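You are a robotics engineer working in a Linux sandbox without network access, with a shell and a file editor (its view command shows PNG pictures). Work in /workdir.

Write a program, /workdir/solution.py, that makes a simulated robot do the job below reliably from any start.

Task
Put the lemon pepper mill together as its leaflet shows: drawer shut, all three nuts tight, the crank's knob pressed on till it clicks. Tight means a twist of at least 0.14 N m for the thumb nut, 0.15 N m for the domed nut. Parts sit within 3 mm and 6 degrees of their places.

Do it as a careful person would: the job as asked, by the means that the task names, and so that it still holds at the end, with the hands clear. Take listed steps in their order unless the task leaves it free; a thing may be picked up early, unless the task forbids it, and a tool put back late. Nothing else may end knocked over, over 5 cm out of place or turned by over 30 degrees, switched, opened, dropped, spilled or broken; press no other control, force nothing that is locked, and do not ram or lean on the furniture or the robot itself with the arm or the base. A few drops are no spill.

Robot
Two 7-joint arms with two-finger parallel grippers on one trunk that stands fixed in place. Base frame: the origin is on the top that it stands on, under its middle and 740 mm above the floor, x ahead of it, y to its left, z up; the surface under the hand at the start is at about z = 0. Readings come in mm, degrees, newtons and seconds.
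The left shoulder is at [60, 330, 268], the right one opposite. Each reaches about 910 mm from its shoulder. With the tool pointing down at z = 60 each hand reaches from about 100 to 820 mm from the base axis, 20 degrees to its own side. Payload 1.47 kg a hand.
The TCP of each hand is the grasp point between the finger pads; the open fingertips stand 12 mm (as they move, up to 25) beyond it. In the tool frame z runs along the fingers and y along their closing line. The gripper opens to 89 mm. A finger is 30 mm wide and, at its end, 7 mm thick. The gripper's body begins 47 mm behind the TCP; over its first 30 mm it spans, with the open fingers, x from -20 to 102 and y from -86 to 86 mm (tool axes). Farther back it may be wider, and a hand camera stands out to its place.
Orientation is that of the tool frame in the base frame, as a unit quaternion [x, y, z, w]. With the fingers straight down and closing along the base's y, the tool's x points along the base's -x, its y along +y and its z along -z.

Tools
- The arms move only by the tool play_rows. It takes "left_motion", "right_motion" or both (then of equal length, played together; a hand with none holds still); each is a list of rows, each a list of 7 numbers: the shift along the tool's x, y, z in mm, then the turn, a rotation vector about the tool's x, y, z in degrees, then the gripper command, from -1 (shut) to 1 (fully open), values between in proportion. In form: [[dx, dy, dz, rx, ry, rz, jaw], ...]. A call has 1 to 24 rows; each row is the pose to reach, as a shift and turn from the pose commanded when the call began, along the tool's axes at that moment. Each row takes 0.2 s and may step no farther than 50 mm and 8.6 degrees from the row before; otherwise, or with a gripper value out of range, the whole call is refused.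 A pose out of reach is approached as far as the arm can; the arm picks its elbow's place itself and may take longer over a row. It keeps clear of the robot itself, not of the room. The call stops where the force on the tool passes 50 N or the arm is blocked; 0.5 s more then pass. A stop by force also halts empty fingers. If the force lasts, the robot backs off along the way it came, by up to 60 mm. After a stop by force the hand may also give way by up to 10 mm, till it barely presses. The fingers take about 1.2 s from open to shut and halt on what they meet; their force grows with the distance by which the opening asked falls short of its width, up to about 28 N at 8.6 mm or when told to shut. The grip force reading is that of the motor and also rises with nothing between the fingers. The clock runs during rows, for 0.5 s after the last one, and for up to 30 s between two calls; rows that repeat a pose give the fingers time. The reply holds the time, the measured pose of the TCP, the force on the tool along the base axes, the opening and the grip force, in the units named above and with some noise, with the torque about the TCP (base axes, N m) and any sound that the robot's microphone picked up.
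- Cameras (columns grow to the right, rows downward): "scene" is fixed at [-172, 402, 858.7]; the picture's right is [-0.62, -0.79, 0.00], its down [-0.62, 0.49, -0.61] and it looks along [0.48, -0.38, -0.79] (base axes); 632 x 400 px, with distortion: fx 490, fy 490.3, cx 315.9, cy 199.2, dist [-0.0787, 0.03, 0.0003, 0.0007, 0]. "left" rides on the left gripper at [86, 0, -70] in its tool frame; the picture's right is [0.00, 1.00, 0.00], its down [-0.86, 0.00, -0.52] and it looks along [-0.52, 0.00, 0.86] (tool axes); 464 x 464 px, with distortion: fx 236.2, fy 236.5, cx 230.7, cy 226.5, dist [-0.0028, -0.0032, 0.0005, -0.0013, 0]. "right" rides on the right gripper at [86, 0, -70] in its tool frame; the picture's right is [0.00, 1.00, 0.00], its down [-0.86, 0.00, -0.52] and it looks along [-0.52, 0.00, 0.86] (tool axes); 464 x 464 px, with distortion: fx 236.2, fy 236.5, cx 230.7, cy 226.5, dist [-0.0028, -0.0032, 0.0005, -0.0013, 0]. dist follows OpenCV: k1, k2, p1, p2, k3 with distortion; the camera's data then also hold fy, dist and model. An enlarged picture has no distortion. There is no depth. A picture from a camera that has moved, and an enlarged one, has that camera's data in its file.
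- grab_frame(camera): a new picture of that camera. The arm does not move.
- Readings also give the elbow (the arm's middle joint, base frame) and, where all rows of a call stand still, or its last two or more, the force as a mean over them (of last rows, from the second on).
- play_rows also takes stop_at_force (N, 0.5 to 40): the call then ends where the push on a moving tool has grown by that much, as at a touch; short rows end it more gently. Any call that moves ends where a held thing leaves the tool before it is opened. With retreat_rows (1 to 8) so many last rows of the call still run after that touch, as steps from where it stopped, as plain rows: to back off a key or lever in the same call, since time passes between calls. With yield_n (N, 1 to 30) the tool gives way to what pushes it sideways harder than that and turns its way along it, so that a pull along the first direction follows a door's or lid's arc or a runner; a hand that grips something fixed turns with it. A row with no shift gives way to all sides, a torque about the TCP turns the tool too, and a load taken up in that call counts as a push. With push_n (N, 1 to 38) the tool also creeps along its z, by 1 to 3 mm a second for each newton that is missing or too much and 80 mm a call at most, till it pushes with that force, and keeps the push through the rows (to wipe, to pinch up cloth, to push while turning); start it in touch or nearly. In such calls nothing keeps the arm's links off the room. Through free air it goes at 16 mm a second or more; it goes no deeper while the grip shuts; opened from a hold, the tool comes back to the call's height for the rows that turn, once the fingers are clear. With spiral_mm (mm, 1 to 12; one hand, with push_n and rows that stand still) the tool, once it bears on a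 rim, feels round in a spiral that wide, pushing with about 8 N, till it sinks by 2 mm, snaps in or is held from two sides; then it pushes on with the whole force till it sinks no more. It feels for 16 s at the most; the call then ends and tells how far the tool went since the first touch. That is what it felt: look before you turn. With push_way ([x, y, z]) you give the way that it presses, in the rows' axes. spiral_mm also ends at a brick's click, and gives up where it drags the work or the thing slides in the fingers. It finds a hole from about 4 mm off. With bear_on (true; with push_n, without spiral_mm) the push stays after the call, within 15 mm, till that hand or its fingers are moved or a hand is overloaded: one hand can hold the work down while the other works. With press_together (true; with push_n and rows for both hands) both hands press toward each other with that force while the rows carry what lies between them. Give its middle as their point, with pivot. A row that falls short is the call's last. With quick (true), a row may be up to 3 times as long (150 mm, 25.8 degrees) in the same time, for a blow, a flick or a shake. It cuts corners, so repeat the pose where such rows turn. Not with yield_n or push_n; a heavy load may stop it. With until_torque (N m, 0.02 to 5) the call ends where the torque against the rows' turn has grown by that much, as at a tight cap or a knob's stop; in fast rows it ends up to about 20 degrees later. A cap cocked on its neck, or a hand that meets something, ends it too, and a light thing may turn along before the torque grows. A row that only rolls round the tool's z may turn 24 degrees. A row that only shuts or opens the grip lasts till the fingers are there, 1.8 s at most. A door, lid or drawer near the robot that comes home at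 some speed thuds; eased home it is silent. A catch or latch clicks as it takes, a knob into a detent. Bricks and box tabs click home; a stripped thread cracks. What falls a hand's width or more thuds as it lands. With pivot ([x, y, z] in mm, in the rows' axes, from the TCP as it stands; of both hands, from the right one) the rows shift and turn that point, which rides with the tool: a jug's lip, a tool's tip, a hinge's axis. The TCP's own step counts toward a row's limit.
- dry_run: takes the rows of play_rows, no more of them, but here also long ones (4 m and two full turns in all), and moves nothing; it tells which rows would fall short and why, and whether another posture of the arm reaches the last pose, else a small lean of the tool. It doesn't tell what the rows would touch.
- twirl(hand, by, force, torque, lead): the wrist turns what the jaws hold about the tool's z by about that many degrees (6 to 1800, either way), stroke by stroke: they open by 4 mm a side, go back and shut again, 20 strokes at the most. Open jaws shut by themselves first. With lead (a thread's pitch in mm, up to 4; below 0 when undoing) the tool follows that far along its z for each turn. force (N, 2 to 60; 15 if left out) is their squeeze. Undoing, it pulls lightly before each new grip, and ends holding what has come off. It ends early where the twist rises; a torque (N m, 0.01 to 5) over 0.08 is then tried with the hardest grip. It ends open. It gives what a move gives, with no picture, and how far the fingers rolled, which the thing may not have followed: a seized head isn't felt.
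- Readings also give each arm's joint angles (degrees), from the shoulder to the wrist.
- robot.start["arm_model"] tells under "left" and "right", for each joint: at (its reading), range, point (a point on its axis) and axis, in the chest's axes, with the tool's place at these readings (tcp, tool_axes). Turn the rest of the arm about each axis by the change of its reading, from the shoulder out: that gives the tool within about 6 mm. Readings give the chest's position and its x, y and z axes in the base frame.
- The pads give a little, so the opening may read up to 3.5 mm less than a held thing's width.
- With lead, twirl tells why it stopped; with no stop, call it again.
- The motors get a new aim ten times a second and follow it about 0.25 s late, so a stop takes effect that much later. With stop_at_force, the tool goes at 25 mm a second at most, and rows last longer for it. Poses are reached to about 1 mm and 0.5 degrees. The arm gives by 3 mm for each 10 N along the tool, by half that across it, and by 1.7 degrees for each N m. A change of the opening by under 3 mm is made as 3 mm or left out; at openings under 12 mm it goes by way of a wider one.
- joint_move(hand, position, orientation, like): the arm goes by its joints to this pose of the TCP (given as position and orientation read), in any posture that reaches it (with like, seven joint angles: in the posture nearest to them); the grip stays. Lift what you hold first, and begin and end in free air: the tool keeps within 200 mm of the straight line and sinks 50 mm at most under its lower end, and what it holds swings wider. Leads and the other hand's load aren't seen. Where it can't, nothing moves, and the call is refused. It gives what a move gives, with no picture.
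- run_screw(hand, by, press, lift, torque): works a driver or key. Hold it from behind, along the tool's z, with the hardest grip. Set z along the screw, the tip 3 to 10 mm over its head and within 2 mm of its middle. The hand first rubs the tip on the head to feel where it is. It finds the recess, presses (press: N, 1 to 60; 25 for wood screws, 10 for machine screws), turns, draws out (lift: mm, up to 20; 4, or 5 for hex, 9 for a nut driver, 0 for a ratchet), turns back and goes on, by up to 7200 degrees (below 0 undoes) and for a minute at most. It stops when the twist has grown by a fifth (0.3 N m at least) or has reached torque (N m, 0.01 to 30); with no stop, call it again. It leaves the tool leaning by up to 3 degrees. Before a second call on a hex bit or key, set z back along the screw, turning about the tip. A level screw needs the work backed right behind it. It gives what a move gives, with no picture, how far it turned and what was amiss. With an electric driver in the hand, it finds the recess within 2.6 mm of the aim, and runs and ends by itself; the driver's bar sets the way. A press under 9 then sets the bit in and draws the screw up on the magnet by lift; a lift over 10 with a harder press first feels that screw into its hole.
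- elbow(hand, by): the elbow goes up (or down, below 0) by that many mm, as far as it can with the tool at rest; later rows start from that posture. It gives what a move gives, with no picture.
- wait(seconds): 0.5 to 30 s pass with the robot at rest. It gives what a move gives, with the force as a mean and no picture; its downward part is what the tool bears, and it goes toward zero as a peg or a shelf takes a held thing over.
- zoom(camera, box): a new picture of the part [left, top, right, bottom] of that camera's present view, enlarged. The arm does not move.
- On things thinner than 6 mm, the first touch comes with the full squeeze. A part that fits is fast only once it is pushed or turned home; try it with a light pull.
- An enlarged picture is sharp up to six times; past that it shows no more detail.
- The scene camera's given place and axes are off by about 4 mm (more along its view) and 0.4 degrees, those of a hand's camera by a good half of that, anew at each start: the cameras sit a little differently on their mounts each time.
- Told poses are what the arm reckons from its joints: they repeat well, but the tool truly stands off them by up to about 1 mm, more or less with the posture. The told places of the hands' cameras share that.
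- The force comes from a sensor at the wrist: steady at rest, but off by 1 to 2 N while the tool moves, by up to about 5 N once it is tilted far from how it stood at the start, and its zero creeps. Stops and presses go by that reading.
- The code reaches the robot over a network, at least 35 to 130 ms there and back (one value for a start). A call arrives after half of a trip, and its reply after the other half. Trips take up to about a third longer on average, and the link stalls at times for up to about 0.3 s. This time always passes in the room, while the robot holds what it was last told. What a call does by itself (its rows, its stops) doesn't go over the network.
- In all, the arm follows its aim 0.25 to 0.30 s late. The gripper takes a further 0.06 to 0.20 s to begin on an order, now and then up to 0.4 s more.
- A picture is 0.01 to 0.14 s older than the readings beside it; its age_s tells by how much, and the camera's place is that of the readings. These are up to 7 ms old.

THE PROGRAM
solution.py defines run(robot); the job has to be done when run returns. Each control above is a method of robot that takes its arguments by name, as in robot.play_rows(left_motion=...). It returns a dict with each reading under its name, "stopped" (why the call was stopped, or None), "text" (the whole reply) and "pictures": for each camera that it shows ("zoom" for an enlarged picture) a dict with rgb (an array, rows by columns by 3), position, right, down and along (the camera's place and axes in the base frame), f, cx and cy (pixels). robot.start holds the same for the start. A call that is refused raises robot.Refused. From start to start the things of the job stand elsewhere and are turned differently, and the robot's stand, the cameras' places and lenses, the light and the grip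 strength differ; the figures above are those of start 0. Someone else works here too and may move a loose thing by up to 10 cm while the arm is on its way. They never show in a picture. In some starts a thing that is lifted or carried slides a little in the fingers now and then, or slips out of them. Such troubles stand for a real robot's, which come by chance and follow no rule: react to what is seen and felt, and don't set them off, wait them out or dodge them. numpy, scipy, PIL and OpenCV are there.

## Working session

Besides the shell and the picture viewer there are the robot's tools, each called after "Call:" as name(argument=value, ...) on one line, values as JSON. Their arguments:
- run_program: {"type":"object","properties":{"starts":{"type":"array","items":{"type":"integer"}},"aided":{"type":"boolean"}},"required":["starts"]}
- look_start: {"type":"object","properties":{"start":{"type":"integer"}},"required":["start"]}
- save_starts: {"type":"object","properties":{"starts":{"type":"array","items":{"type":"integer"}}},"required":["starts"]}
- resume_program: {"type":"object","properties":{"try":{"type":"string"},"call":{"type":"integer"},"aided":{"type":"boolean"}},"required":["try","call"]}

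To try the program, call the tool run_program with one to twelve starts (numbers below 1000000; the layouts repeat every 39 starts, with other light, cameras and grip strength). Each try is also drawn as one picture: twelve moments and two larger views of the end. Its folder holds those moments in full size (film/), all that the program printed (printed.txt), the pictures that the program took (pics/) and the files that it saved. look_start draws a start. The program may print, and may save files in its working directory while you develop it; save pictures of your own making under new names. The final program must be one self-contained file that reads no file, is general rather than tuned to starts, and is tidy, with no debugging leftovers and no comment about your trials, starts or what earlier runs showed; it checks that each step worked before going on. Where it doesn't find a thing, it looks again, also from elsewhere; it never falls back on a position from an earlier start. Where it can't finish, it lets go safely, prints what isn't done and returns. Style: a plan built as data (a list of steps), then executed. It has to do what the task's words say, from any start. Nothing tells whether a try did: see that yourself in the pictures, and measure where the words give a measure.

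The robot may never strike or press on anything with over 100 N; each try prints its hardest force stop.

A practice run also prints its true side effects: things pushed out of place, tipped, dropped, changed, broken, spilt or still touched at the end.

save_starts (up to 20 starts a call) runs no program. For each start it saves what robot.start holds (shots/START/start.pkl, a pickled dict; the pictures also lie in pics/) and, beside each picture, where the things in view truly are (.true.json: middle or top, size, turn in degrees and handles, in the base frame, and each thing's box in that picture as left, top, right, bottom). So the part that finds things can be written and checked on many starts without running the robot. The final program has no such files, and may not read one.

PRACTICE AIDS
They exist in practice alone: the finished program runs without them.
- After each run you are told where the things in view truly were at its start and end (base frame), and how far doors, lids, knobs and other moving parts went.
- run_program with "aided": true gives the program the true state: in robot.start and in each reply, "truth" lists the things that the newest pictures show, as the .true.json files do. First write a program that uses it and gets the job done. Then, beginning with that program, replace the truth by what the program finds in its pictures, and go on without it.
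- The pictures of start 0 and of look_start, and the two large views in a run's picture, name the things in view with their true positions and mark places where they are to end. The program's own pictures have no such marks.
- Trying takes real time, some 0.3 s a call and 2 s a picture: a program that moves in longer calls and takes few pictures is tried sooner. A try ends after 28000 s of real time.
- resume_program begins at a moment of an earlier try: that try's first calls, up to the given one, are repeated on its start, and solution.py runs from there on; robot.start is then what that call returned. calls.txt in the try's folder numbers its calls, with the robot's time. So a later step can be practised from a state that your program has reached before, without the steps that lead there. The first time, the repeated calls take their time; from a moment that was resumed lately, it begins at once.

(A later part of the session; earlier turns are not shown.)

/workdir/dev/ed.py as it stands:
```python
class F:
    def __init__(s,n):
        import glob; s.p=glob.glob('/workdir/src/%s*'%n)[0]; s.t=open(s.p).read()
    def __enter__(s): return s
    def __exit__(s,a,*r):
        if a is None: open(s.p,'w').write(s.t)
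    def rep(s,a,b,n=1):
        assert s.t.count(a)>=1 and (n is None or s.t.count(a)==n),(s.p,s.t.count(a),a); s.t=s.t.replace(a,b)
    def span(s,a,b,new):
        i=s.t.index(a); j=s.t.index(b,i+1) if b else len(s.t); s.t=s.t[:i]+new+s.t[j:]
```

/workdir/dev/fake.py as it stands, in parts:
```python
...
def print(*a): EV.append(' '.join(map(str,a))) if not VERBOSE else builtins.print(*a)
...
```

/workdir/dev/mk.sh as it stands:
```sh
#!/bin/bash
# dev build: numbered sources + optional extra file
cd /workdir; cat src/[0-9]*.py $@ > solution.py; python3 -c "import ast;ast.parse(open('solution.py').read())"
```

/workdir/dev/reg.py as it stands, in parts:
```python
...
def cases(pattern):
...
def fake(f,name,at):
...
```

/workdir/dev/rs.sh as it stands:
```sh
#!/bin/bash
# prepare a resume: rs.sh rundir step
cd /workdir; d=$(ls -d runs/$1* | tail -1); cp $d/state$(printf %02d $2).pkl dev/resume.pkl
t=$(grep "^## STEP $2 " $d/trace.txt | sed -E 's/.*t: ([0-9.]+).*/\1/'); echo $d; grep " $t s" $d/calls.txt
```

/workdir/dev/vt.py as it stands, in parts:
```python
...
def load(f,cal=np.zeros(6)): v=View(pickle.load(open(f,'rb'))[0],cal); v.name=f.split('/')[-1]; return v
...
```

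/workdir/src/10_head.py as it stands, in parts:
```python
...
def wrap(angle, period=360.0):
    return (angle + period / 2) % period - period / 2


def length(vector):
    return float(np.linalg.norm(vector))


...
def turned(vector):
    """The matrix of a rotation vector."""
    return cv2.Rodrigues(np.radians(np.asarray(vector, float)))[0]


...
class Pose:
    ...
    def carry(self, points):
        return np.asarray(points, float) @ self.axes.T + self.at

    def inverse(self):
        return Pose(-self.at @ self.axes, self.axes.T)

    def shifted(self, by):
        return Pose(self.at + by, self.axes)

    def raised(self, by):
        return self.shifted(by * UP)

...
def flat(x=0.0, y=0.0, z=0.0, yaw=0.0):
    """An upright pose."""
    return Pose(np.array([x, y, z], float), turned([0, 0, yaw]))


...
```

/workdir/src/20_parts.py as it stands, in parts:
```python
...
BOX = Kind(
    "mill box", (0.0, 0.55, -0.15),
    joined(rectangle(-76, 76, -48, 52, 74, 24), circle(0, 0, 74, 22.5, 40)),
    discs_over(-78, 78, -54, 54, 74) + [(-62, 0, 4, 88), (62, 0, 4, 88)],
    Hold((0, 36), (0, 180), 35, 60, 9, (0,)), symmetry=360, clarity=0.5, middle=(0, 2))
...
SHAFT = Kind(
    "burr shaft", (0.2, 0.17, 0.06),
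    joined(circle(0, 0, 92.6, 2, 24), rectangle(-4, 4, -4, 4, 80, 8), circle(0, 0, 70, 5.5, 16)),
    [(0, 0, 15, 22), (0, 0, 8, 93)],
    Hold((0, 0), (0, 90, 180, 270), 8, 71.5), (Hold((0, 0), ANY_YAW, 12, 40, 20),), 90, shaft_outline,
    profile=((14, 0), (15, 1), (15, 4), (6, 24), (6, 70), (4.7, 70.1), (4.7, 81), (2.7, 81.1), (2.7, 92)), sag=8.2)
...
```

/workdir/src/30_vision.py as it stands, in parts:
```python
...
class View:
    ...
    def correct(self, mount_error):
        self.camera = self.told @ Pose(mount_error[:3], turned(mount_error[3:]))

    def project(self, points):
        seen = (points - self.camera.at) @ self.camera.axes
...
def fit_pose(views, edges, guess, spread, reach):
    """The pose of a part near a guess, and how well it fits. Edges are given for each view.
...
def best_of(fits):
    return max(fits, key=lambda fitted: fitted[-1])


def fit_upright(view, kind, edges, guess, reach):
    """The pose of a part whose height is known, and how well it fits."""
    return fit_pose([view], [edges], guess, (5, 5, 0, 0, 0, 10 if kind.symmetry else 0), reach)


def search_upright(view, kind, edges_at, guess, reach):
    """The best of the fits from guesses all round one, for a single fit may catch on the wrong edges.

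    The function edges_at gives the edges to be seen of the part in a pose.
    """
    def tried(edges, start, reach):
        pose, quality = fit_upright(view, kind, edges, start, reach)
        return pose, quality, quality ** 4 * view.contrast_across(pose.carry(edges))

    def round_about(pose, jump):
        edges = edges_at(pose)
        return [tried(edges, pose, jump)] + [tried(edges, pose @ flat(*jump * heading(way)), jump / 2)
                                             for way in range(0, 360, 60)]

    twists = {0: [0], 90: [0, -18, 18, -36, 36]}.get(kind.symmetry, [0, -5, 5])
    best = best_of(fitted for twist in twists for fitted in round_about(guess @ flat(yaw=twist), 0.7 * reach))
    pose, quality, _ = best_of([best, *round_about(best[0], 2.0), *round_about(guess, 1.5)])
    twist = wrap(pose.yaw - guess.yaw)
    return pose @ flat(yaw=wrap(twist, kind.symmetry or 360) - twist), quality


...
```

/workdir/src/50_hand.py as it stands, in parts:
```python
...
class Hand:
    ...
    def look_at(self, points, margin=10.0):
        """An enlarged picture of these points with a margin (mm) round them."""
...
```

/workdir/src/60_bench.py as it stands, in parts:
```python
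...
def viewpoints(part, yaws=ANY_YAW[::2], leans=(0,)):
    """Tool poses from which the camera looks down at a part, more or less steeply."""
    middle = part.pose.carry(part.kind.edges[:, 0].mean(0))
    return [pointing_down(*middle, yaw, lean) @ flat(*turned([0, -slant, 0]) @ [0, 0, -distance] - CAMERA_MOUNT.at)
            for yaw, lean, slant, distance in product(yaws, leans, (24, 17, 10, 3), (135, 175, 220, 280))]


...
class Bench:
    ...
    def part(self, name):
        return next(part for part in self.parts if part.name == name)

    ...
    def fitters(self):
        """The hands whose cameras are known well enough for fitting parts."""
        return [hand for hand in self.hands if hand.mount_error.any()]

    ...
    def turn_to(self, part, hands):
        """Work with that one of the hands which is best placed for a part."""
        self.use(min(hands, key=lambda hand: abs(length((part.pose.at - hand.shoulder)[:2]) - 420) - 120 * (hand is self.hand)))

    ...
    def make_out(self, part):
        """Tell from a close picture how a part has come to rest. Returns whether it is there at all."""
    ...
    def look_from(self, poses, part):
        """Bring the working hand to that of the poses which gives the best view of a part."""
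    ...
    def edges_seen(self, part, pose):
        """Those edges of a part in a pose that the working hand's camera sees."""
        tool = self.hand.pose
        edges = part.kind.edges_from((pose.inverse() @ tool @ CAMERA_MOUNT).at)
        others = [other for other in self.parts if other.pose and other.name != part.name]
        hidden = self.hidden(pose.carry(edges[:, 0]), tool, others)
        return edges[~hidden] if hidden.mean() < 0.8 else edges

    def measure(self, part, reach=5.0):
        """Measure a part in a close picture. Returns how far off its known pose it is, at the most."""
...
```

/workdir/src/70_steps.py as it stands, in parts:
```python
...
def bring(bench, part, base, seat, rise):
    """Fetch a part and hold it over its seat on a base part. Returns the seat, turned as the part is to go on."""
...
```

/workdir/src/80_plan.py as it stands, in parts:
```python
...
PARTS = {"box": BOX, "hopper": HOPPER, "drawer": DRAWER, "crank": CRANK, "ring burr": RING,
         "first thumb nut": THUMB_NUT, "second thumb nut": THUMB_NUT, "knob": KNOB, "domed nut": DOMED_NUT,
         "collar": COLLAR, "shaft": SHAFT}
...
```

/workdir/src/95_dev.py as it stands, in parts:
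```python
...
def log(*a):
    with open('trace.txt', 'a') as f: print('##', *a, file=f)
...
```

View /workdir/dev/m.png

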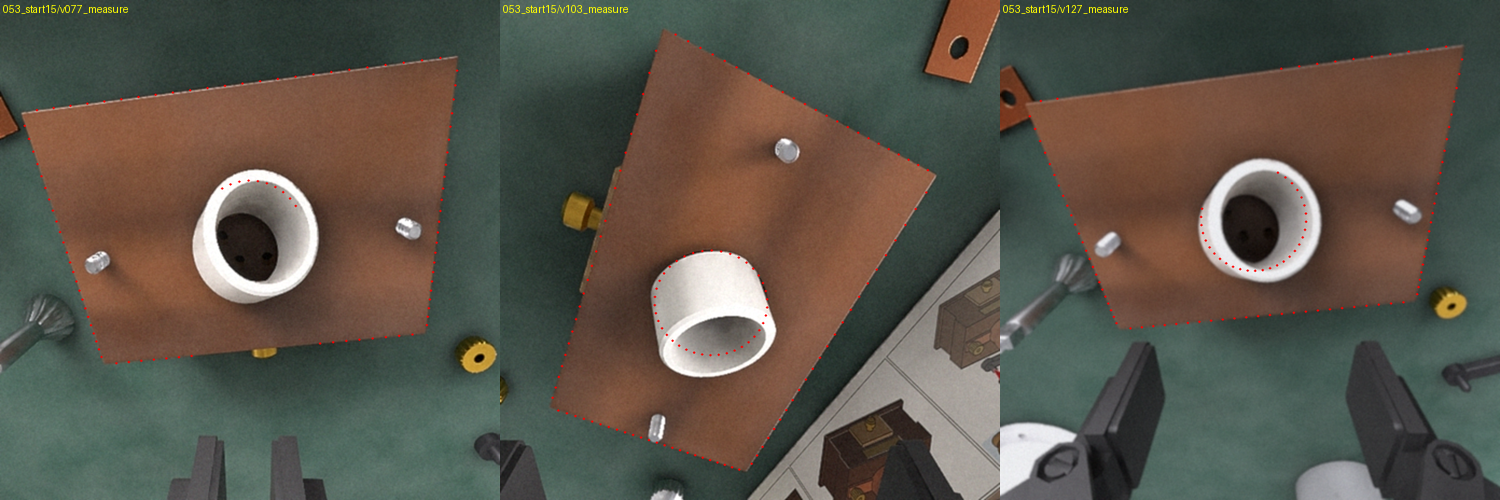

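```bash
cd /workdir && for d in runs/0[3-5]*; do [ -f $d/trace.txt ] && awk -v d=$d '/^## STEP/{s=$0} /^## take/{t=$0} /held thing left/ && /^t:/{print d, "|", substr(t,4,30), "|", $4,$5,$6,$7,$8}' $d/trace.txt; done | cut -c6-170; ls -d runs/0[3-5]* | wc -l; for d in runs/0[4-5]*; do [ -f $d/trace.txt ] && grep -A1 '^## SLID' $d/trace.txt | grep -v '^--' | paste - - | sed -E 's/  +/ /g' | cut -c1-90 | sed "s#^#$d #"; done | cut -c6-
```

```text
032_start62 | take shaft left (0, 0) lean 0  | follow<move<travel<go_to_best [377.6 246.8 152.9] yaw
041_start193 | take ring burr left (0, 0) lea | follow<move<travel<go_to_best [337.8 215.6 136.7] yaw
042_start115 | take shaft left (0, 0) lean 0  | follow<move<travel<go_to_best [301.7 172.9 199.3] yaw
043_start232 | take ring burr left (0, 0) lea | follow<move<travel<go_to_best [362.3 315.9 156.5] yaw
049_start7 | take ring burr left (0, 0) lea | follow<move<travel<go_to_best [205.8 569.7 135.1] yaw
049_start7 | take ring burr left (0, 0) lea | follow<move<take<take_as_offered [165.7 720.5 56.9] yaw
049_start7 | take hopper left (0, 0) lean 0 | follow<move<travel<go_to_best [388.7 627.3 172.7] yaw
052_start31 | take crank left (30, 0) lean 0 | follow<move<travel<go_to_best [ 360.2 -143.5 61.1]
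053_start12 | take crank right (30, 0) lean  | follow<move<travel<go_to_best [129.3 -93. 90.7] yaw
053_start15 | take drawer right (0, 19) lean | follow<feel<lay_on_ledge<slide_in [222. 87.6 93.7] yaw
053_start15 | take drawer left (0, 42) lean  | follow<feel<put_down<<genexpr> [ 313.8 -160.2 59.1]
053_start15 | take ring burr right (0, 0) le | follow<move<set_on<carry_out [346.8 100.8 130.4] yaw
053_start24 | take hopper left (0, 0) lean 0 | follow<move<travel<go_to_best [402.9 659.3 64. ]
82
040_start115 ## SLID [0.09 0.05 4.32] [-0. -0.18 0. ]	## fit ring burr [289.27 42.61 114.48] yaw 27.9 t
040_start115 ## SLID [-0.62 0.03 2.52] [0. 0.99 0. ]	## fit domed nut [289.14 42.19 191.39] yaw 75.6 ti
042_start115 ## SLID [-0.36 0.08 5.36] [-0. -0.83 0. ]	## fit ring burr [288.38 43.12 113.83] yaw 27.4 
042_start115 ## SLID [1.4 0.11 2.52] [-0. -1.16 2.08]	## fit shaft [289.2 43.45 127. ] yaw -4.9 tilt 0.
042_start115 ## SLID [-0.67 0.01 3.41] [-0. 0.29 -0. ]	## fit domed nut [288.19 42.59 190.6 ] yaw -46.6
042_start232 ## SLID [-0.5 -0.03 4.08] [ 0. 0.2 -1.04]	## fit shaft [289.49 42.62 55.72] yaw -1.4 tilt 
043_start115 ## SLID [-0.34 0.07 0.84] [-0. -1.07 0. ]	## fit domed nut [288.82 40.53 192.57] yaw 75.7 
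044_start115 ## SLID [ 0.24 0.01 -0.07] [-0. -0.13 -0.02]	## fit crank [288.59 43.2 193.39] yaw 90.1 ti
044_start115 ## SLID [-0.43 0.07 0.88] [ 0. -0.67 0. ]	## fit domed nut [289.94 42.52 192.82] yaw 77.0 
044_start37 ## SLID [-0.59 0.02 0.92] [-0. -0.49 0.06]	## fit crank [289.75 45.37 137.09] yaw 119.8 ti
044_start37 ## SLID [ 0.2 -0.01 -0.29] [-0. 0.3 -0.08]	## fit crank [289.38 42.58 136.17] yaw 119.7 ti
044_start37 ## SLID [-0.48 0.07 0.69] [ 0. -0.14 -0.16]	## fit crank [290.15 43.51 136.98] yaw 124.4 t
045_start232 ## SLID [-2.31 0.02 0.2 ] [0. 5.07 2.08]	## fit hopper [290.62 44.57 80.91] yaw -96.1 tilt
045_start232 ## SLID [ 1.72 -0.09 0.1 ] [ 0. -6.09 -1.22]	## fit hopper [288.95 51.02 81.36] yaw -89.4 
048_start1 ## SLID [ 0.66 -0.42 2.08] [-0. -2.67 -1.13]	## fit drawer [241.98 154.42 117.24] yaw -114
048_start2 ## SLID [1.24 0.36 2.39] [ 0. -4.41 1.08]	## fit drawer [237.72 -42.17 117.15] yaw -61.4 t
048_start2 ## SLID [-1.45 0.52 2.7 ] [ 0. 4.71 -1.73]	## fit drawer [237.21 -42.14 117.03] yaw -61.5 
048_start2 ## SLID [-0.09 -0.04 2.33] [ 0. -0.34 -0. ]	## fit second thumb nut [335. 81.55 130.57] ya
048_start2 ## SLID [-0.04 -0.02 0.02] [-0. 0.12 0. ]	## fit knob [399.29 -37.66 192.57] yaw 13.0 tilt
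048_start3 ## SLID [-0.29 -0.03 -0.56] [-0. -0.01 -0. ]	## fit second thumb nut [288.84 422.07 86.46]
048_start4 ## SLID [-0.24 -0.05 0.58] [ 0. -0.22 0.02]	## fit drawer [399.27 -63.49 117.81] yaw 27.4 
048_start4 ## SLID [-0.04 0.01 0.22] [-0. -0.3 -0.04]	## fit drawer [399.04 -64.04 117.5 ] yaw 27.0 t
048_start4 ## SLID [-0.19 -0.08 0.49] [ 0. -0.4 -0.07]	## fit drawer [399.33 -63.87 117.41] yaw 26.9 
049_start5 ## SLID [ 0.21 -0.02 -0.23] [-0. 0.12 -0. ]	## fit first thumb nut [441.79 55.84 132.73] y
049_start6 ## SLID [-1.2 0.07 0.6 ] [-0. 1.51 -0. ]	## fit knob [327.76 175.22 193.01] yaw 94.4 tilt 
049_start7 ## SLID [-1.3 -0.21 2.29] [-0. 3.43 1.2 ]	## fit drawer [190.32 565.84 117.26] yaw -118.8 
050_start10 ## SLID [-0.16 0.03 0.32] [ 0. 0.19 -0.13]	## fit drawer [453.88 431.85 117.37] yaw 123.5 
050_start10 ## SLID [-0.33 0. 3.06] [-0. 0.29 0. ]	## fit ring burr [334.79 353.18 55.74] yaw 18.2 til
050_start10 ## SLID [-0.64 -0.04 0.94] [ 0. -0.98 -0. ]	## fit domed nut [333.22 351.96 192.46] yaw 10
050_start11 ## SLID [-0.3 -0.02 1.86] [-0. -0.25 0.08]	## fit shaft [367.89 104.28 126.84] yaw -121.8 
050_start8 ## SLID [-0.19 0.19 0.33] [-0. 0.03 -0.48]	## fit drawer [417.5 186.27 117.39] yaw 152.3 t
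050_start9 ## SLID [-0.23 0.21 0.52] [ 0. -0.09 -0.26]	## fit drawer [398.72 225.67 117.22] yaw 150.4
050_start9 ## SLID [ 0.05 -0.01 -0.03] [-0. 0.01 -0.04]	## fit drawer [397.49 224.76 23.41] yaw 150.5
050_start9 ## SLID [0.02 0.03 0.02] [ 0. 0.02 -0.06]	## fit drawer [398.51 225.38 23.29] yaw 150.5 ti
050_start9 ## SLID [-1.68 -0.52 1.11] [-0. 0.21 -0.44]	## fit drawer [400.1 227.53 117.04] yaw 150.3 
051_start10 ## SLID [-1.52 -0.42 2.62] [0. 4.61 1.59]	## fit drawer [454.67 430.91 22.01] yaw 123.2 ti
051_start10 ## SLID [ 0.03 -0.09 0.53] [-0. -1.29 -0. ]	## fit domed nut [329.79 352.32 192.98] yaw 10
051_start13 ## SLID [-0.14 0. 0.38] [0. 0.2 0.11]	## fit drawer [392.89 161.41 117.34] yaw 121.5 tilt 
051_start13 ## SLID [-1.22 0.01 0.65] [-0. 1.18 -0. ]	## fit knob [236.06 145.44 192.37] yaw 88.2 tilt
051_start14 ## SLID [-0.31 -0.17 0.59] [0. 0.32 0.06]	## fit drawer [213.72 89.14 117.34] yaw -84.8 ti
051_start14 ## SLID [-0.44 -0.14 0.59] [0. 0.03 0.32]	## fit hopper [356.47 101.4 193.4 ] yaw -85.1 ti
052_start12 ## SLID [-0.11 0.05 3.14] [ 0. -0.31 -1.87]	## fit hopper [347.77 -5.68 191.26] yaw 77.7 t
052_start27 ## SLID [-0.97 -0.02 3.44] [ 0. -0.09 -0.31]	## fit shaft [199.35 109.8 126.15] yaw -60.6 
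052_start31 ## SLID [-1.12 -0.59 2.06] [0. 3.68 1.89]	## fit drawer [353.78 -37.16 117.08] yaw 34.9 ti
052_start31 ## SLID [-0.07 -0.02 2.85] [0. 0.15 1.02]	## fit shaft [272.88 81.67 126.15] yaw -56.8 til
052_start31 ## SLID [-0.78 -0.22 1.28] [0. 0.13 0.5 ]	## fit crank [272.53 80.43 192.69] yaw -144.4 ti
053_start15 ## SLID [-2.1 0.69 4.12] [ 0. 7.19 -1.77]	## fit drawer [203.36 84.86 116.53] yaw -83.7 ti
053_start15 ## SLID [ 3.35 -0.17 1.43] [0. 1.19 0.32]	## fit drawer [209.45 86.4 116.46] yaw -84.3 til
053_start15 ## SLID [-0.8 -0.04 5.44] [ 0. -0.63 -0. ]	## fit ring burr [346.33 100. 112.96] yaw -24.3
053_start19 ## SLID [ 0.49 -0. -0.94] [0. 0.08 0.28]	## fit crank [ 334.41 -167.18 135.12] yaw 111.5 t
053_start22 ## SLID [-0.07 0.23 0.33] [0. 0.16 0.48]	## fit drawer [289.84 453.09 116.69] yaw -138.9 t
053_start24 ## SLID [ 3.12 0.46 12.46] [ 0. 1.37 -2.93]	## fit drawer [219.08 540.65 105.83] yaw -119.
053_start24 ## SLID [-3.3 0.42 4.49] [-0. 2.93 1.04]	## fit drawer [224.7 539.47 19.58] yaw -115.8 til
053_start24 ## SLID [-0.69 0.11 3.64] [0. 1.56 2.89]	## fit shaft [350.27 475.45 124.49] yaw 150.8 til
053_start24 ## SLID [-0.36 0.1 4.44] [ 0. -0.21 -0. ]	## fit domed nut [348.39 471.04 188.26] yaw 76.8
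053_start27 ## SLID [-0.18 -0.02 0.48] [-0. -0.23 -0.14]	## fit drawer [374.77 75.82 117.61] yaw 89.1 
053_start27 ## SLID [-0.09 0.02 2.42] [ 0. -0.2 0. ]	## fit ring burr [231.5 78.23 115.98] yaw -76.0 t
053_start27 ## SLID [-0.76 2.21 2.09] [ 0. 0.7 -4.3]	## fit crank [231.66 78.33 192.42] yaw 89.3 tilt 
053_start28 ## SLID [-0.16 0.03 0.25] [ 0. -0.3 -0. ]	## fit ring burr [350.97 105.39 118.65] yaw -61.
053_start33 ## SLID [-1.21 -0.05 0.82] [0. 1.31 0. ]	## fit knob [321.32 297.52 191.08] yaw 25.0 tilt 
```

```bash
cd /workdir && cp -r src old/src_0240 && cat dev/t31.py && cat src/95_dev.py src/96_truth.py && grep -h '^## calibrated' runs/0[45]*/trace.txt | sed -E 's/ +/ /g' | cut -d']' -f1 | sort -u | cut -c14- | column -c 200 | head -40
```

```text
exec(open('/workdir/dev/reg.py').read())
rng=np.random.default_rng(int(sys.argv[2]) if len(sys.argv)>2 else 0)
def note_fit(view,part,edges,pose,q): Q[0]=q
Q=[0]
from collections import defaultdict
by=defaultdict(list)
for c in cases(sys.argv[3] if len(sys.argv)>3 else '0[345678]*'): by[PARTS[c[1]].name].append(c)
for k,C in by.items():
    if sys.argv[1]!='all' and not any(a in k for a in sys.argv[1].split(',')): continue
    E=[]; t0=time.time()
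    for c in C[::max(1,len(C)//(40 if sys.argv[1]=='all' else 200))]:
        r=fake(*c)
        if not r: continue
        b,p,v=r; true=p.pose
        p.pose=true@flat(*rng.uniform(-2.5,2.5,2),0,rng.uniform(-1,1)*(45 if p.kind is SHAFT else 2 if p.kind is BOX else 6))
        try: b.measure(p); e=length((p.pose.at-true.at)[:2]); dy=abs(wrap(p.pose.yaw-true.yaw,p.kind.symmetry)) if p.kind.symmetry else 0
        except Trouble: e,dy=99,0
        E.append((e,dy,Q[0],v.name))
    bad=[e for e in E if e[0]>2 or e[1]>(6 if 'shaft' in k else 2.2)]
    print(k,len(E),'bad',len(bad),'med %.2f'%np.median([e[0] for e in E]),'q',np.percentile([e[2] for e in E if e not in bad],[0,10,50]),'%.2fs'%((time.time()-t0)/len(E)),[('%.1f %.1f %.2f %s'%e) for e in bad[:5]])


import pickle, sys
np.set_printoptions(precision=2, suppress=True, linewidth=200)
COUNT = [0, 0]; LAST = [None]
def caller():
    f = sys._getframe(2); names = []
    while f and f.f_code.co_name != 'run' and len(names) < 7:
        names.append(f.f_code.co_name); f = f.f_back
    return [n for n in names if n not in ('note', 'play', 'picture', 'look_at', '<lambda>', '<listcomp>')]
def trace(h):
    ex = [l for l in h.text.split('\n') if not l.startswith(('left_', 'right_', 'chest')) and 'joints allow' not in l]
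    with open('trace.txt', 'a') as f:
        print(ex[0], h.side[0], '<'.join(caller()[:4]), h.pose.at, 'yaw %.1f' % h.pose.yaw, 'F', h.force, 'T', h.torque, 'w', h.opening, 'j', h.joints.round().astype(int), ' | '.join(ex[1:]), file=f)
def keep(h, reply, told):
    COUNT[0] += 1; LAST[0] = reply.get('truth')
    name = 'v%03d_%s' % (COUNT[0], caller()[0] if caller() else 'x')
    with open('trace.txt', 'a') as f: print('PIC', name, file=f)
    pickle.dump(dict(shot=reply['pictures']['zoom'], told=(told.at, told.axes), err=h.mount_error, truth=reply.get('truth'), tool=(h.pose.at, h.pose.axes), opening=h.opening, side=h.side), open(name + '.pkl', 'wb'))
def log(*a):
    with open('trace.txt', 'a') as f: print('##', *a, file=f)
def ps(p): return '%s yaw %.1f tilt %.1f' % (p.at, p.yaw, np.degrees(np.arccos(min(1, abs(p.axes[2, 2])))))
FOUND = []


KINDS = {'mill box': BOX, 'mill drawer': DRAWER, 'ring burr': RING, 'burr shaft': SHAFT, 'copper hopper': HOPPER, 'setting collar': COLLAR, 'crank': CRANK, 'thumb nut': THUMB_NUT, 'domed nut': DOMED_NUT, 'crank knob': KNOB}
def true_pose(t):
    p = flat(t['centre'][0], t['centre'][1], t['foot_top_z'][0], t['yaw'])
    if t['name'] == 'mill drawer': p = p @ flat(0, -29)
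    if t['name'] == 'crank': p = p @ flat(-35, 0)
    return p
def note_fit(view, part, edges, pose, quality):
    T = [t for t in (LAST[0] or []) if KINDS.get(t['name']) is part.kind]; s = ''
    if T:
        t = min(T, key=lambda t: length(true_pose(t).at - pose.at)); p = true_pose(t)
        s = 'TRUE-est %s dyaw %.1f tilt %s' % (p.at - pose.at, wrap(p.yaw - pose.yaw, part.kind.symmetry) if part.kind.symmetry else 0, t['tilt'])
    log('fit', part.name, ps(pose), 'q %.2f n %d' % (quality, len(edges)), 'moved', pose.at - part.pose.at, '%.1f' % wrap(pose.yaw - part.pose.yaw), s)
    pickle.dump(pose.carry(edges), open('e%03d.pkl' % COUNT[0], 'wb'))
def resumed(robot): return robot.start['t'] > 0
def pp(p): return None if p is None else (p.at, p.axes)
def up(p): return None if p is None else Pose(*p)
def dev_step(bench, number, step):
    import time
    bench.hands[0].rest()
    t = bench.hands[0].text.split('\n')[0]
    log('STEP', number, step.what, t, 'cpu %.0f' % time.process_time())
    H = bench.hands
    pickle.dump(dict(number=number, parts=[(pp(p.pose), p.fitted) for p in bench.parts], hands=[(h.mount_error, h.table_tone, h.jaw, h.model, h.lens) for h in H],
                     hand=H.index(bench.hand) if bench.hand else None, helper=H.index(bench.helper) if bench.helper else None,
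                     rest={k: getattr(bench, k) for k in ('clutter', 'on_table', 'kept_free', 'surveys')}), open('state%02d.pkl' % number, 'wb'))
    return number >= STOP_AT
STOP_AT = 99
def dev_start(robot):
    if not resumed(robot): return 0
    d = pickle.load(open('/workdir/dev/resume.pkl', 'rb'))
    robot.start['arm_model'] = {s: h[3] for s, h in zip(SURVEY, d['hands'])}; robot.start['pictures'] = {s: h[4] for s, h in zip(SURVEY, d['hands'])}
    return d['number']
def dev_restore(bench, first):
    if not first: return
    d = pickle.load(open('/workdir/dev/resume.pkl', 'rb'))
    for part, (p, f) in zip(bench.parts, d['parts']): part.pose, part.fitted = up(p), f
    for h, v in zip(bench.hands, d['hands']): h.mount_error, h.table_tone, h.jaw = v[:3]
    bench.hand = None if d['hand'] is None else bench.hands[d['hand']]; bench.helper = None if d['helper'] is None else bench.hands[d['helper']]
    for k, v in d['rest'].items(): setattr(bench, k, v)bash: column: command not found
```

```bash
cd /workdir && cat dev/reg.py && grep -h '^## calibrated' runs/0[45]*/trace.txt | sed -E 's/ +/ /g' | cut -d']' -f1 | sort -u | cut -d'[' -f2 | python3 -c "
import sys,numpy as np
A=np.array([[float(x) for x in l.split()] for l in sys.stdin if len(l.split())==6]);print(len(A),A.mean(0),A.std(0),abs(A).max(0)); print(np.sort(A[:,2]))"; sed -n 1,200p src/40_find.py
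```

```text
exec(open('/workdir/dev/B.py').read())
import time
def cases(pattern):
    for tr in sorted(glob.glob('/workdir/runs/%s/trace.txt'%pattern)):
        pic=None
        for l in open(tr):
            if l.startswith('PIC'): pic=l.split()[1]
            elif l.startswith('## fit') and pic and ('_measure' in pic or '_sight' in pic) and 'crank' not in pic:
                name=l[7:l.index(' [')]; at=np.array(re.search(r'\[([^]]*)\]',l).group(1).split(),float)
                f=os.path.dirname(tr)+'/'+pic+'.pkl'
                if os.path.exists(f) and name in PARTS: yield f,name,at
class FH(Hand):
    def __init__(s,v): s.pose=v.tool; s.opening=v.d['opening']; s.load=None; s.v=v
    def look_at(s,*a): return s.v
def fake(f,name,at):
    v=loadv(f); b=Bench.__new__(Bench); b.hand=FH(v); b.box=None
    T=[t for t in v.d['truth'] or [] if t['name'] in KINDS]
    b.parts=[Part(t['name'],KINDS[t['name']],true_pose(t)) for t in T]
    c=[(p,t) for p,t in zip(b.parts,T) if p.kind is PARTS[name]]
    if not c: return None
    p,t=min(c,key=lambda c:length(c[0].pose.at-at))
    if t['tilt']>1 or length(p.pose.at-at)>8: return None
    return b,p,v
103 [-0.17592233  0.02058252 -0.36194175 -0.04951456 -0.00456311 -0.00097087] [1.36978663 1.19207808 2.2794072  0.13306235 0.14115183 0.17944096] [3.29 3.13 5.52 0.38 0.36 0.45]
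[-4.68 -4.32 -4.3  -4.24 -4.17 -4.15 -3.9  -3.59 -3.35 -3.3  -3.23 -3.13
 -2.94 -2.94 -2.92 -2.78 -2.52 -2.08 -2.07 -2.07 -2.07 -1.97 -1.95 -1.93
 -1.9  -1.84 -1.83 -1.82 -1.79 -1.72 -1.7  -1.69 -1.66 -1.62 -1.59 -1.55
 -1.52 -1.49 -1.44 -1.34 -1.16 -1.07 -0.74 -0.65 -0.51 -0.49 -0.48 -0.47
 -0.39 -0.39 -0.39 -0.38 -0.38 -0.35 -0.32 -0.25 -0.23 -0.22 -0.2  -0.2
 -0.17 -0.16 -0.16 -0.15 -0.    0.12  0.21  0.24  0.28  0.29  0.34  0.39
  0.49  0.59  0.61  0.69  0.71  0.74  0.74  0.91  0.98  1.06  1.16  1.23
  1.45  1.57  1.7   1.73  1.82  1.87  2.19  2.25  2.93  3.68  3.78  3.89
  3.91  3.93  4.    4.74  5.49  5.5   5.52]


# ---------------------------------------------------------------- finding things on the table

CELL = 3.0
GRID = np.stack(np.meshgrid(np.arange(-60, 780, CELL), np.arange(-600, 1000, CELL), indexing="ij"), -1)
BEFORE_ROBOT = (np.abs(GRID - [260, 0]) < [160, 320]).all(-1)


def disk(radius):
    return cv2.getStructuringElement(cv2.MORPH_ELLIPSE, (2 * radius + 1,) * 2)


def on_grid(view, image, z):
    """What an image of the view holds above each cell of the grid at a height; zero outside of it."""
    camera, (right, down) = view.camera, view.middle
    lens = np.array([[view.focal, 0, right], [0, view.focal, down], [0, 0, 1]])
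    plane = np.array([[0, CELL, 0], [CELL, 0, 0], np.append(GRID[0, 0], z) - camera.at]).T
    return cv2.warpPerspective(image.astype(np.float32), lens @ camera.axes.T @ plane, GRID.shape[1::-1],
                               flags=cv2.INTER_LINEAR | cv2.WARP_INVERSE_MAP)


def pooled(views, images, z):
    """The mean of one image for each view above each cell, and how many views show the cell."""
    count = sum(on_grid(view, np.ones(view.rgb.shape[:2]), z) for view in views)
    return sum(on_grid(view, image, z) for view, image in zip(views, images)) / np.maximum(count, 1), count


def tone_of_table(views):
    shown = [on_grid(view, np.ones(view.rgb.shape[:2]), 0) * BEFORE_ROBOT > 0.99 for view in views]
    return np.median(np.concatenate([on_grid(view, view.tones, 0)[cells] for view, cells in zip(views, shown)]), 0)


def tell_table(view, table_tone):
    """Mark the pixels of a view that show the bare table, and rate all tones against these."""
    brightness, redness, blueness = cv2.split(view.tones - table_tone)
    alike = (redness < 0.12) & (np.abs(blueness) < 0.14)
    rough = cv2.GaussianBlur(np.abs(brightness - cv2.GaussianBlur(brightness, (0, 0), 1.5)), (0, 0), 1.5)
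    grain, exposure = (np.median(rough[alike]), np.median(brightness[alike])) if alike.mean() > 0.03 else (0, 0)
    covered = cv2.morphologyEx((~alike | (rough > max(0.008, 2.8 * grain))).astype(np.uint8), cv2.MORPH_CLOSE, disk(5))
    for contour in cv2.findContours(covered, cv2.RETR_LIST, cv2.CHAIN_APPROX_SIMPLE)[0]:
        if cv2.minEnclosingCircle(contour)[1] < 40:
            cv2.fillConvexPoly(covered, cv2.convexHull(contour), 1)
    view.bare = covered == 0
    view.plain = alike & (rough < 0.02)
    view.contrast = view.tones - table_tone - np.float32([exposure, 0, 0])


def sightings(views, kind, allowed, floor=0):
    """The best places, with scores, where the views show a part's colour on its edges and the table round it.

    On a floor other than the table, only the colour counts.
    """
    likeness = [np.exp(-0.5 * (((view.contrast - kind.tone) / [0.35, 0.08, 0.12]) ** 2).sum(2)) for view in views]
    likeness = [cv2.dilate(image * ~view.plain, disk(2)) for view, image in zip(views, likeness)]
    edges, foot, around, rim = kind.edges[::2, 0].copy(), kind.contour(-6, 3), kind.contour(9, 0), 45
    edges[:, 2] = np.round(edges[:, 2] / 4) * 4
    layers = {z: pooled(views, likeness, floor + z)[0] for z in set(edges[:, 2])}
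    layers[3] = pooled(views, [~view.bare for view in views], 3)[0]
    layers[0] = np.clip(2.5 * pooled(views, [view.plain for view in views], 0)[0], 0.9 if floor else 0, 1)
    layers = {z: np.pad(layer, rim) for z, layer in layers.items()}
    rows, columns = GRID.shape[:2]

    def mean_at(points, yaw):
        cells = np.round(flat(yaw=yaw).carry(points)[:, :2] / CELL).astype(int) + rim
        return sum(layers[z][i:i + rows, j:j + columns] for (i, j), z in zip(cells, points[:, 2])) / len(points)

    best, best_yaw = np.zeros((rows, columns)), np.zeros((rows, columns))
    for yaw in range(0, int(kind.symmetry), 4) if kind.symmetry > 90 else [0]:
        score = mean_at(edges, yaw) * mean_at(foot, yaw) * mean_at(around, yaw) ** 3 * allowed
        best_yaw[score > best] = yaw
        best = np.maximum(best, score)
    found = []
    while len(found) < 4 and best.max() > max([0.15] + [0.7 * score for score, _ in found]):
        cell = np.unravel_index(best.argmax(), best.shape)
        found.append((best[cell], flat(*GRID[cell], floor, best_yaw[cell])))
        best[np.linalg.norm(GRID - GRID[cell], axis=2) < 30] = 0
    return found


def find(views, kind, allowed):
    """The pose of a part in the allowed cells of the grid, or None."""
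    found = []
    for score, pose in sightings(views, kind, allowed):
        showing = [view for view in views if view.shows(view.project(pose.carry(kind.edges[:, 0]))).mean() > 0.8]
        showing = sorted(showing, key=lambda view: length(view.camera.at - pose.at))[:3]
        for guess in [pose, pose @ BOX.twisted(180)] if kind is BOX else [pose]:
            fits = [fit_upright(view, kind, kind.edges_from(guess.inverse().carry(view.camera.at)), guess, 6.0)
                    for view in showing] or [(guess, 0.0)]
            quality = np.mean([quality for _, quality in fits])
            found.append((score * (0.3 + quality), best_of(fits)[0]))
    log('find', kind.name, [(round(float(s), 2), p.at[:2].round().tolist(), round(p.yaw)) for s, p in found])  # DEV
    FOUND[:] = sorted(found, key=lambda f: -f[0])  # DEV
    return max(found, key=lambda sighting: sighting[0])[1] if found else None


def cells_near(discs, distance):
    """The cells of the grid within a distance of any of the discs."""
    cells = np.zeros(GRID.shape[:2], np.uint8)
    for x, y, radius, _ in discs:
        row, column = np.round(([x, y] - GRID[0, 0]) / CELL)
        cv2.circle(cells, (int(column), int(row)), int(round((radius + distance) / CELL)), 1, -1)
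    return cells > 0


def opened(cells, width):
    """The cells without what is narrower than a width."""
    square = np.ones((int(width / CELL) | 1,) * 2, np.uint8)
    return cv2.morphologyEx(cells.astype(np.uint8), cv2.MORPH_OPEN, square, borderValue=0) > 0


def widened(cells, distance):
    return cv2.dilate(cells.astype(np.uint8), disk(int(distance / CELL))) > 0


def map_table(views, known):
    """The cells in which there is table, and discs for all that stands on it besides the known discs.

    Very wide things are leaflets that lean back; wide ones are taken to be as high as a pot, the others as a glass.
    """
    share, count = pooled(views, [~view.bare for view in views], 8)
    bare = (count > 0.99) & (share < 0.85)
    strips = np.flatnonzero(bare.sum(0) * CELL > 150)
    inside = np.minimum(GRID[..., 1] - GRID[0, strips[0], 1], GRID[0, strips[-1], 1] - GRID[..., 1])
    unknown = (inside > 20) & ~bare & ~cells_near(known, 20)
    leaflets = opened(unknown & (GRID[..., 0] > 300), 150)
    things = opened(unknown & (count > 0.99), 15) & ~widened(leaflets, 12)
    things |= widened(things & ~widened(opened(things, 39), 12), 9)       # only a part of a clear glass shows
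    tops = things * np.where(widened(opened(things, 75), 24), 110.0, 66.0)
    tops[leaflets] = np.minimum(270, 12 + 1.8 * CELL * leaflets.cumsum(0))[leaflets]
    spots, tops = GRID[::3, ::3], tops[::3, ::3]
    return (inside > 0) & (count > 0.99), np.column_stack([spots[tops > 0], np.full((tops > 0).sum(), 6.5), tops[tops > 0]])
```

```bash
cd /workdir && python3 - <<'E'
import sys; sys.path.insert(0,'dev')
from ed import F
with F('30') as f:
    f.rep('''        self.camera = self.told @ Pose(mount_error[:3], turned(mount_error[3:]))
''','''        self.camera = self.told @ Pose(mount_error[:3], turned(mount_error[3:]))
        self.calibrated = mount_error.any()
''')
    f.rep('''def fit_upright(view, kind, edges, guess, reach):
    """The pose of a part whose height is known, and how well it fits."""
    return fit_pose([view], [edges], guess, (5, 5, 0, 0, 0, 10 if kind.symmetry else 0), reach)
''','''def fit_upright(view, kind, edges, guess, reach, rise=0):
    """The pose of a part whose height is known, or known to within a rise, and how well it fits."""
    return fit_pose([view], [edges], guess, (5, 5, rise, 0, 0, 10 if kind.symmetry else 0), reach)
''')
    f.rep('''    The function edges_at gives the edges to be seen of the part in a pose.
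    """
    def tried(edges, start, reach):
        pose, quality = fit_upright(view, kind, edges, start, reach)
        return''','''    The function edges_at gives the edges to be seen of the part in a pose.
    A camera that is not calibrated may be some mm nearer or farther than it is told to be.
    """
    def nearness(pose):
        return (guess.at - pose.at) @ guess.axes[:, 2] / (view.camera.axes[:, 2] @ guess.axes[:, 2])

    def tried(edges, start, reach):
        pose, quality = fit_upright(view, kind, edges, start, reach, 0 if view.calibrated else 2)
        quality *= abs(nearness(pose)) < 8
        return''')
    f.rep('''    twist = wrap(pose.yaw - guess.yaw)
    return pose @''','''    pose, twist = pose.shifted(nearness(pose) * view.camera.axes[:, 2]), wrap(pose.yaw - guess.yaw)
    return pose @''')
E
cat > dev/t40.py <<'E'
# measure with a simulated uncalibrated camera: t40.py dz free
exec(open('/workdir/dev/reg.py').read())
rng=np.random.default_rng(0); dz=float(sys.argv[1]); free=int(sys.argv[2])
def note_fit(view,part,edges,pose,q): Q[0]=q
Q=[0]
from collections import defaultdict
by=defaultdict(list)
for c in cases('05*'):
    if abs(c[2][2])<1: by[PARTS[c[1]].name].append(c)
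for k,C in by.items():
    E=[]; t0=time.time()
    for c in C[::max(1,len(C)//24)]:
        r=fake(*c)
        if not r: continue
        b,p,v=r; true=p.pose
        if not v.d['err'].any(): continue
        v.correct(v.d['err']+[0,0,dz,0,0,0]); v.calibrated=not free
        p.pose=true@flat(*rng.uniform(-2.5,2.5,2),0,rng.uniform(-1,1)*(45 if p.kind is SHAFT else 2 if p.kind is BOX else 6))
        try: b.measure(p); e=length((p.pose.at-true.at)[:2]); dy=abs(wrap(p.pose.yaw-true.yaw,p.kind.symmetry)) if p.kind.symmetry else 0
        except Trouble: e,dy=99,0
        E.append((e,dy,Q[0],v.name))
    bad=[e for e in E if e[0]>3 or e[1]>(6 if 'shaft' in k else 2.2)]
    print(k,len(E),'bad',len(bad),'lost',sum(e[0]==99 for e in E),'med %.2f'%np.median([e[0] for e in E]),'q',np.percentile([e[2] for e in E],[0,10,50]),[('%.1f %.1f %.2f'%e[:3]) for e in bad[:4]])
E
nproc; (python3 dev/t40.py 5 0 > /tmp/a1 & python3 dev/t40.py 5 1 > /tmp/a2 & python3 dev/t40.py -5 1 > /tmp/a3 & python3 dev/t40.py 0 1 > /tmp/a4; wait); tail -n 12 /tmp/a[1-4]
```

```text
2
==> /tmp/a1 <==
mill box 25 bad 11 lost 7 med 2.49 q [0.43 0.45 0.54] ['99.0 0.0 0.47', '99.0 0.0 0.45', '3.1 0.6 0.57', '99.0 0.0 0.43']
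drawer 22 bad 6 lost 4 med 1.85 q [0.34 0.37 0.44] ['99.0 0.0 0.37', '99.0 0.0 0.35', '99.0 0.0 0.34', '3.1 0.1 0.39']
ring burr 25 bad 20 lost 20 med 99.00 q [0.29 0.32 0.38] ['99.0 0.0 0.35', '99.0 0.0 0.40', '99.0 0.0 0.29', '99.0 0.0 0.38']
burr shaft 31 bad 3 lost 0 med 0.94 q [0.64 0.68 0.79] ['1.9 26.4 0.67', '3.7 1.5 0.68', '3.1 0.5 0.80']
hopper 41 bad 40 lost 39 med 99.00 q [0.34 0.38 0.43] ['99.0 0.0 0.39', '99.0 0.0 0.39', '99.0 0.0 0.45', '99.0 0.0 0.44']
thumb nut 23 bad 3 lost 2 med 1.51 q [0.48 0.57 0.7 ] ['3.5 0.0 0.61', '99.0 0.0 0.54', '99.0 0.0 0.48']
setting collar 42 bad 31 lost 31 med 99.00 q [0.43 0.47 0.52] ['99.0 0.0 0.52', '99.0 0.0 0.52', '99.0 0.0 0.50', '99.0 0.0 0.47']
crank 44 bad 11 lost 4 med 1.61 q [0.41 0.46 0.52] ['3.6 0.5 0.57', '99.0 0.0 0.42', '99.0 0.0 0.41', '1.5 2.3 0.47']
domed nut 44 bad 25 lost 23 med 99.00 q [0.41 0.46 0.53] ['99.0 0.0 0.53', '99.0 0.0 0.44', '99.0 0.0 0.46', '99.0 0.0 0.50']
crank knob 36 bad 34 lost 34 med 99.00 q [0.38 0.42 0.47] ['99.0 0.0 0.47', '99.0 0.0 0.44', '99.0 0.0 0.47', '99.0 0.0 0.53']

==> /tmp/a2 <==
mill box 25 bad 0 lost 0 med 0.63 q [0.92 0.95 1.  ] []
drawer 22 bad 1 lost 0 med 0.73 q [0.5  0.68 0.81] ['5.4 0.7 0.50']
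ring burr 25 bad 0 lost 0 med 0.64 q [0.7  0.76 0.89] []
burr shaft 31 bad 1 lost 0 med 0.71 q [0.74 0.9  0.97] ['10.5 26.9 0.74']
hopper 41 bad 0 lost 0 med 0.71 q [0.77 0.8  0.88] []
thumb nut 23 bad 0 lost 0 med 0.71 q [0.98 0.98 1.  ] []
setting collar 42 bad 0 lost 0 med 0.90 q [0.88 0.92 0.98] []
crank 44 bad 0 lost 0 med 0.99 q [0.73 0.78 0.88] []
domed nut 44 bad 1 lost 0 med 0.84 q [0.67 0.72 0.83] ['3.1 0.0 0.72']
crank knob 36 bad 0 lost 0 med 0.63 q [0.79 0.83 0.99] []

==> /tmp/a3 <==
mill box 25 bad 0 lost 0 med 0.60 q [0.92 0.94 0.99] []
drawer 22 bad 0 lost 0 med 0.75 q [0.6  0.72 0.8 ] []
ring burr 25 bad 0 lost 0 med 0.67 q [0.69 0.76 0.89] []
burr shaft 31 bad 1 lost 0 med 0.68 q [0.76 0.91 0.97] ['4.2 29.0 0.76']
hopper 41 bad 0 lost 0 med 0.70 q [0.78 0.82 0.89] []
thumb nut 23 bad 0 lost 0 med 0.70 q [0.98 0.98 1.  ] []
setting collar 42 bad 0 lost 0 med 0.89 q [0.88 0.94 0.98] []
crank 44 bad 0 lost 0 med 0.96 q [0.71 0.76 0.87] []
domed nut 44 bad 1 lost 0 med 0.84 q [0.66 0.71 0.83] ['3.3 0.0 0.69']
crank knob 36 bad 0 lost 0 med 0.64 q [0.8  0.85 0.99] []

==> /tmp/a4 <==
mill box 25 bad 0 lost 0 med 0.61 q [0.92 0.95 1.  ] []
drawer 22 bad 0 lost 0 med 0.74 q [0.61 0.72 0.82] []
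ring burr 25 bad 0 lost 0 med 0.65 q [0.7  0.77 0.89] []
burr shaft 31 bad 0 lost 0 med 0.71 q [0.88 0.9  0.97] []
hopper 41 bad 0 lost 0 med 0.70 q [0.76 0.81 0.88] []
thumb nut 23 bad 0 lost 0 med 0.71 q [0.98 0.98 1.  ] []
setting collar 42 bad 0 lost 0 med 0.90 q [0.88 0.94 0.98] []
crank 44 bad 0 lost 0 med 0.98 q [0.72 0.78 0.88] []
domed nut 44 bad 1 lost 0 med 0.84 q [0.65 0.71 0.83] ['3.2 0.0 0.69']
crank knob 36 bad 0 lost 0 med 0.64 q [0.79 0.84 0.99] []
```

```bash
cd /workdir && python3 - <<'E'
import sys; sys.path.insert(0,'dev')
from ed import F
with F('60') as f:
    f.rep('''    taken_from: Pose = None
''','''    taken_from: Pose = None
    way_in: tuple = ()             # the poses from its seat upward in which it may be caught by the mill
''')
    f.rep('''    def track_down(self, views, part):
        """Look closely at the places where a part may have fallen, on the table or on the box, till it is seen."""
''','''    def find_at_seat(self, part):
        """See whether a lost part has come down on its seat, or is caught above it, perhaps askew."""
        kind, seat = part.kind.upright, part.way_in[0]
        part.kind, part.pose = kind, seat
        self.turn_to(part, self.fitters())
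        self.look_from(viewpoints(part), part)
        guesses = [pose @ flat(yaw=yaw) for pose in part.way_in for yaw in range(0, int(kind.symmetry) or 1, 10)]
        view = self.hand.look_at([guess.carry(kind.edges) for guess in guesses])
        spread = (0.3, 0.3, 4, 5, 5, 5 if kind.symmetry else 0)
        pose, quality = best_of(fit_pose([view], [self.edges_seen(part, guess)], guess @ Pose(np.zeros(3), turned(tilt)), spread, 3.0)
                                for guess in guesses for tilt in product((0, -7, 7), (0, -7, 7), [0]))
        log('at seat', part.name, (seat.inverse() @ pose).at)  # DEV
        note_fit(view, part, self.edges_seen(part, pose), pose, quality)  # DEV
        part.handled = quality < 0.65
        part.fitted = not part.handled and not kind.symmetry and length(pose.at - seat.at) < 2.5
        part.pose = seat if part.fitted else pose
        return not part.handled

    def track_down(self, views, part):
        """Look closely at the places where a part may have fallen, on the table or on the mill, till it is seen."""
''')
    f.rep('''                if self.make_out(part):
                    return
        part.pose = None
''','''                if self.make_out(part):
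                    return
        with suppress(OutOfSight):
            if part.way_in and self.find_at_seat(part):
                return
        part.pose = None
''')
with F('70') as f:
    f.rep('''    if part.fitted:
        return
    seat = bring(''','''    if part.fitted:
        return
    part.way_in = tuple((base.pose @ step.seat).raised(z) for z in np.linspace(0, step.mouth, 2 + int(step.mouth / 7)))
    seat = bring(''')
E
dev/mk.sh; grep -n ' 650.6 s\| 571.7 s\| 649.6 s' runs/053_start15/calls.txt; dev/rs.sh 053_start15 3; sed -n 1,3p runs/053_start15/calls.txt
```

```text
395:395 571.7 s wait
451:451 649.6 s wait
452:452 649.6 s zoom
453:453 650.6 s play_rows
runs/053_start15
395 571.7 s wait
1 1.0 s wait
2 2.2 s play_rows
3 3.4 s play_rows
```

```bash
cd /workdir && python3 - <<'E'
import pickle
d=pickle.load(open('dev/resume.pkl','rb')); print(d['hand'],[h[2] for h in d['hands']]); d['hand']=0; pickle.dump(d,open('dev/resume.pkl','wb'))
E
echo "
STOP_AT = 4" > /tmp/stop.py; dev/mk.sh /tmp/stop.py; tail -3 solution.py
```

```text
1 [1.0, -1.0]
    for k, v in d['rest'].items(): setattr(bench, k, v)

STOP_AT = 4
```

Call:
resume_program(try="053_start15", call=453, aided=true)

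```text
start 15: the program ran to its end; ended at 2138 s after 737 calls; force stops 0; side effects: none; picture: runs/054_start15/film.png
truly, at the start (base frame, mm): mill box middle [347.0, 101.0, 44.0], turned -84.0 degrees; mill drawer middle [83.0, 180.0, 20.0], turned 36.0 degrees; ring burr middle [223.0, 417.0, 14.0], turned 41.0 degrees; burr shaft middle [289.0, 229.0, 46.0], turned -97.0 degrees; copper hopper middle [375.0, 291.0, 18.0], turned 109.0 degrees; setting collar middle [87.0, -53.0, 7.0], turned 18.0 degrees; crank middle [218.0, 65.0, 12.0], turned 109.0 degrees; thumb nut middle [267.0, -44.0, 8.0], turned -60.0 degrees; thumb nut middle [403.0, -187.0, 8.0], turned -42.0 degrees; domed nut middle [406.0, -71.0, 10.0], turned -176.0 degrees; crank knob middle [165.0, -252.0, 17.0], turned 171.0 degrees; leaflet middle [559.0, 100.0, 133.0], turned -90.0 degrees; juice glass middle [300.0, -310.0, 31.0], turned -90.0 degrees; large cone middle [210.0, -360.0, 28.0], turned -90.0 degrees
truly, at the end (base frame, mm): mill box middle [347.0, 101.0, 44.0], turned -84.0 degrees; mill drawer middle [330.0, 99.0, 28.0], turned -84.0 degrees; ring burr middle [347.0, 103.0, 82.0], turned 66.0 degrees; burr shaft middle [289.0, 229.0, 46.0], turned -97.0 degrees; copper hopper middle [375.0, 291.0, 18.0], turned 109.0 degrees; setting collar middle [87.0, -53.0, 7.0], turned 18.0 degrees; crank middle [200.0, -115.0, 12.0], turned 109.0 degrees; thumb nut middle [267.0, -44.0, 8.0], turned -60.0 degrees; thumb nut middle [403.0, -187.0, 8.0], turned -42.0 degrees; domed nut middle [406.0, -71.0, 10.0], turned -176.0 degrees; crank knob middle [165.0, -252.0, 17.0], turned 171.0 degrees
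Trying to set the ring burr in: the ring burr is not where it was.
Trying to set the ring burr in: the ring burr is nowhere to be seen.
Trying to set the ring burr in: the ring burr is nowhere to be seen.
Trying to set the ring burr in: the ring burr is nowhere to be seen.
Trying to set the ring burr in: the ring burr has slipped in the fingers.
Trying to set the ring burr in: the right hand was stopped: stopped in row 10 (right hand): the held thing left the tool; the commanded pose is now the measured one.
Trying to set the ring burr in: the ring burr has slipped in the fingers.
Trying to set the ring burr in: the left hand was stopped: stopped in row 1 (left hand): the held thing left the tool; the commanded pose is now the measured one.
Not done: set the ring burr in; set the shaft in; set the hopper on; set the first thumb nut on; tighten the first thumb nut; set the second thumb nut on; tighten the second thumb nut; set the collar on; set the crank on; set the domed nut on; tighten the domed nut; turn the crank along the box; set the knob on; press the knob on; true the crank.
```

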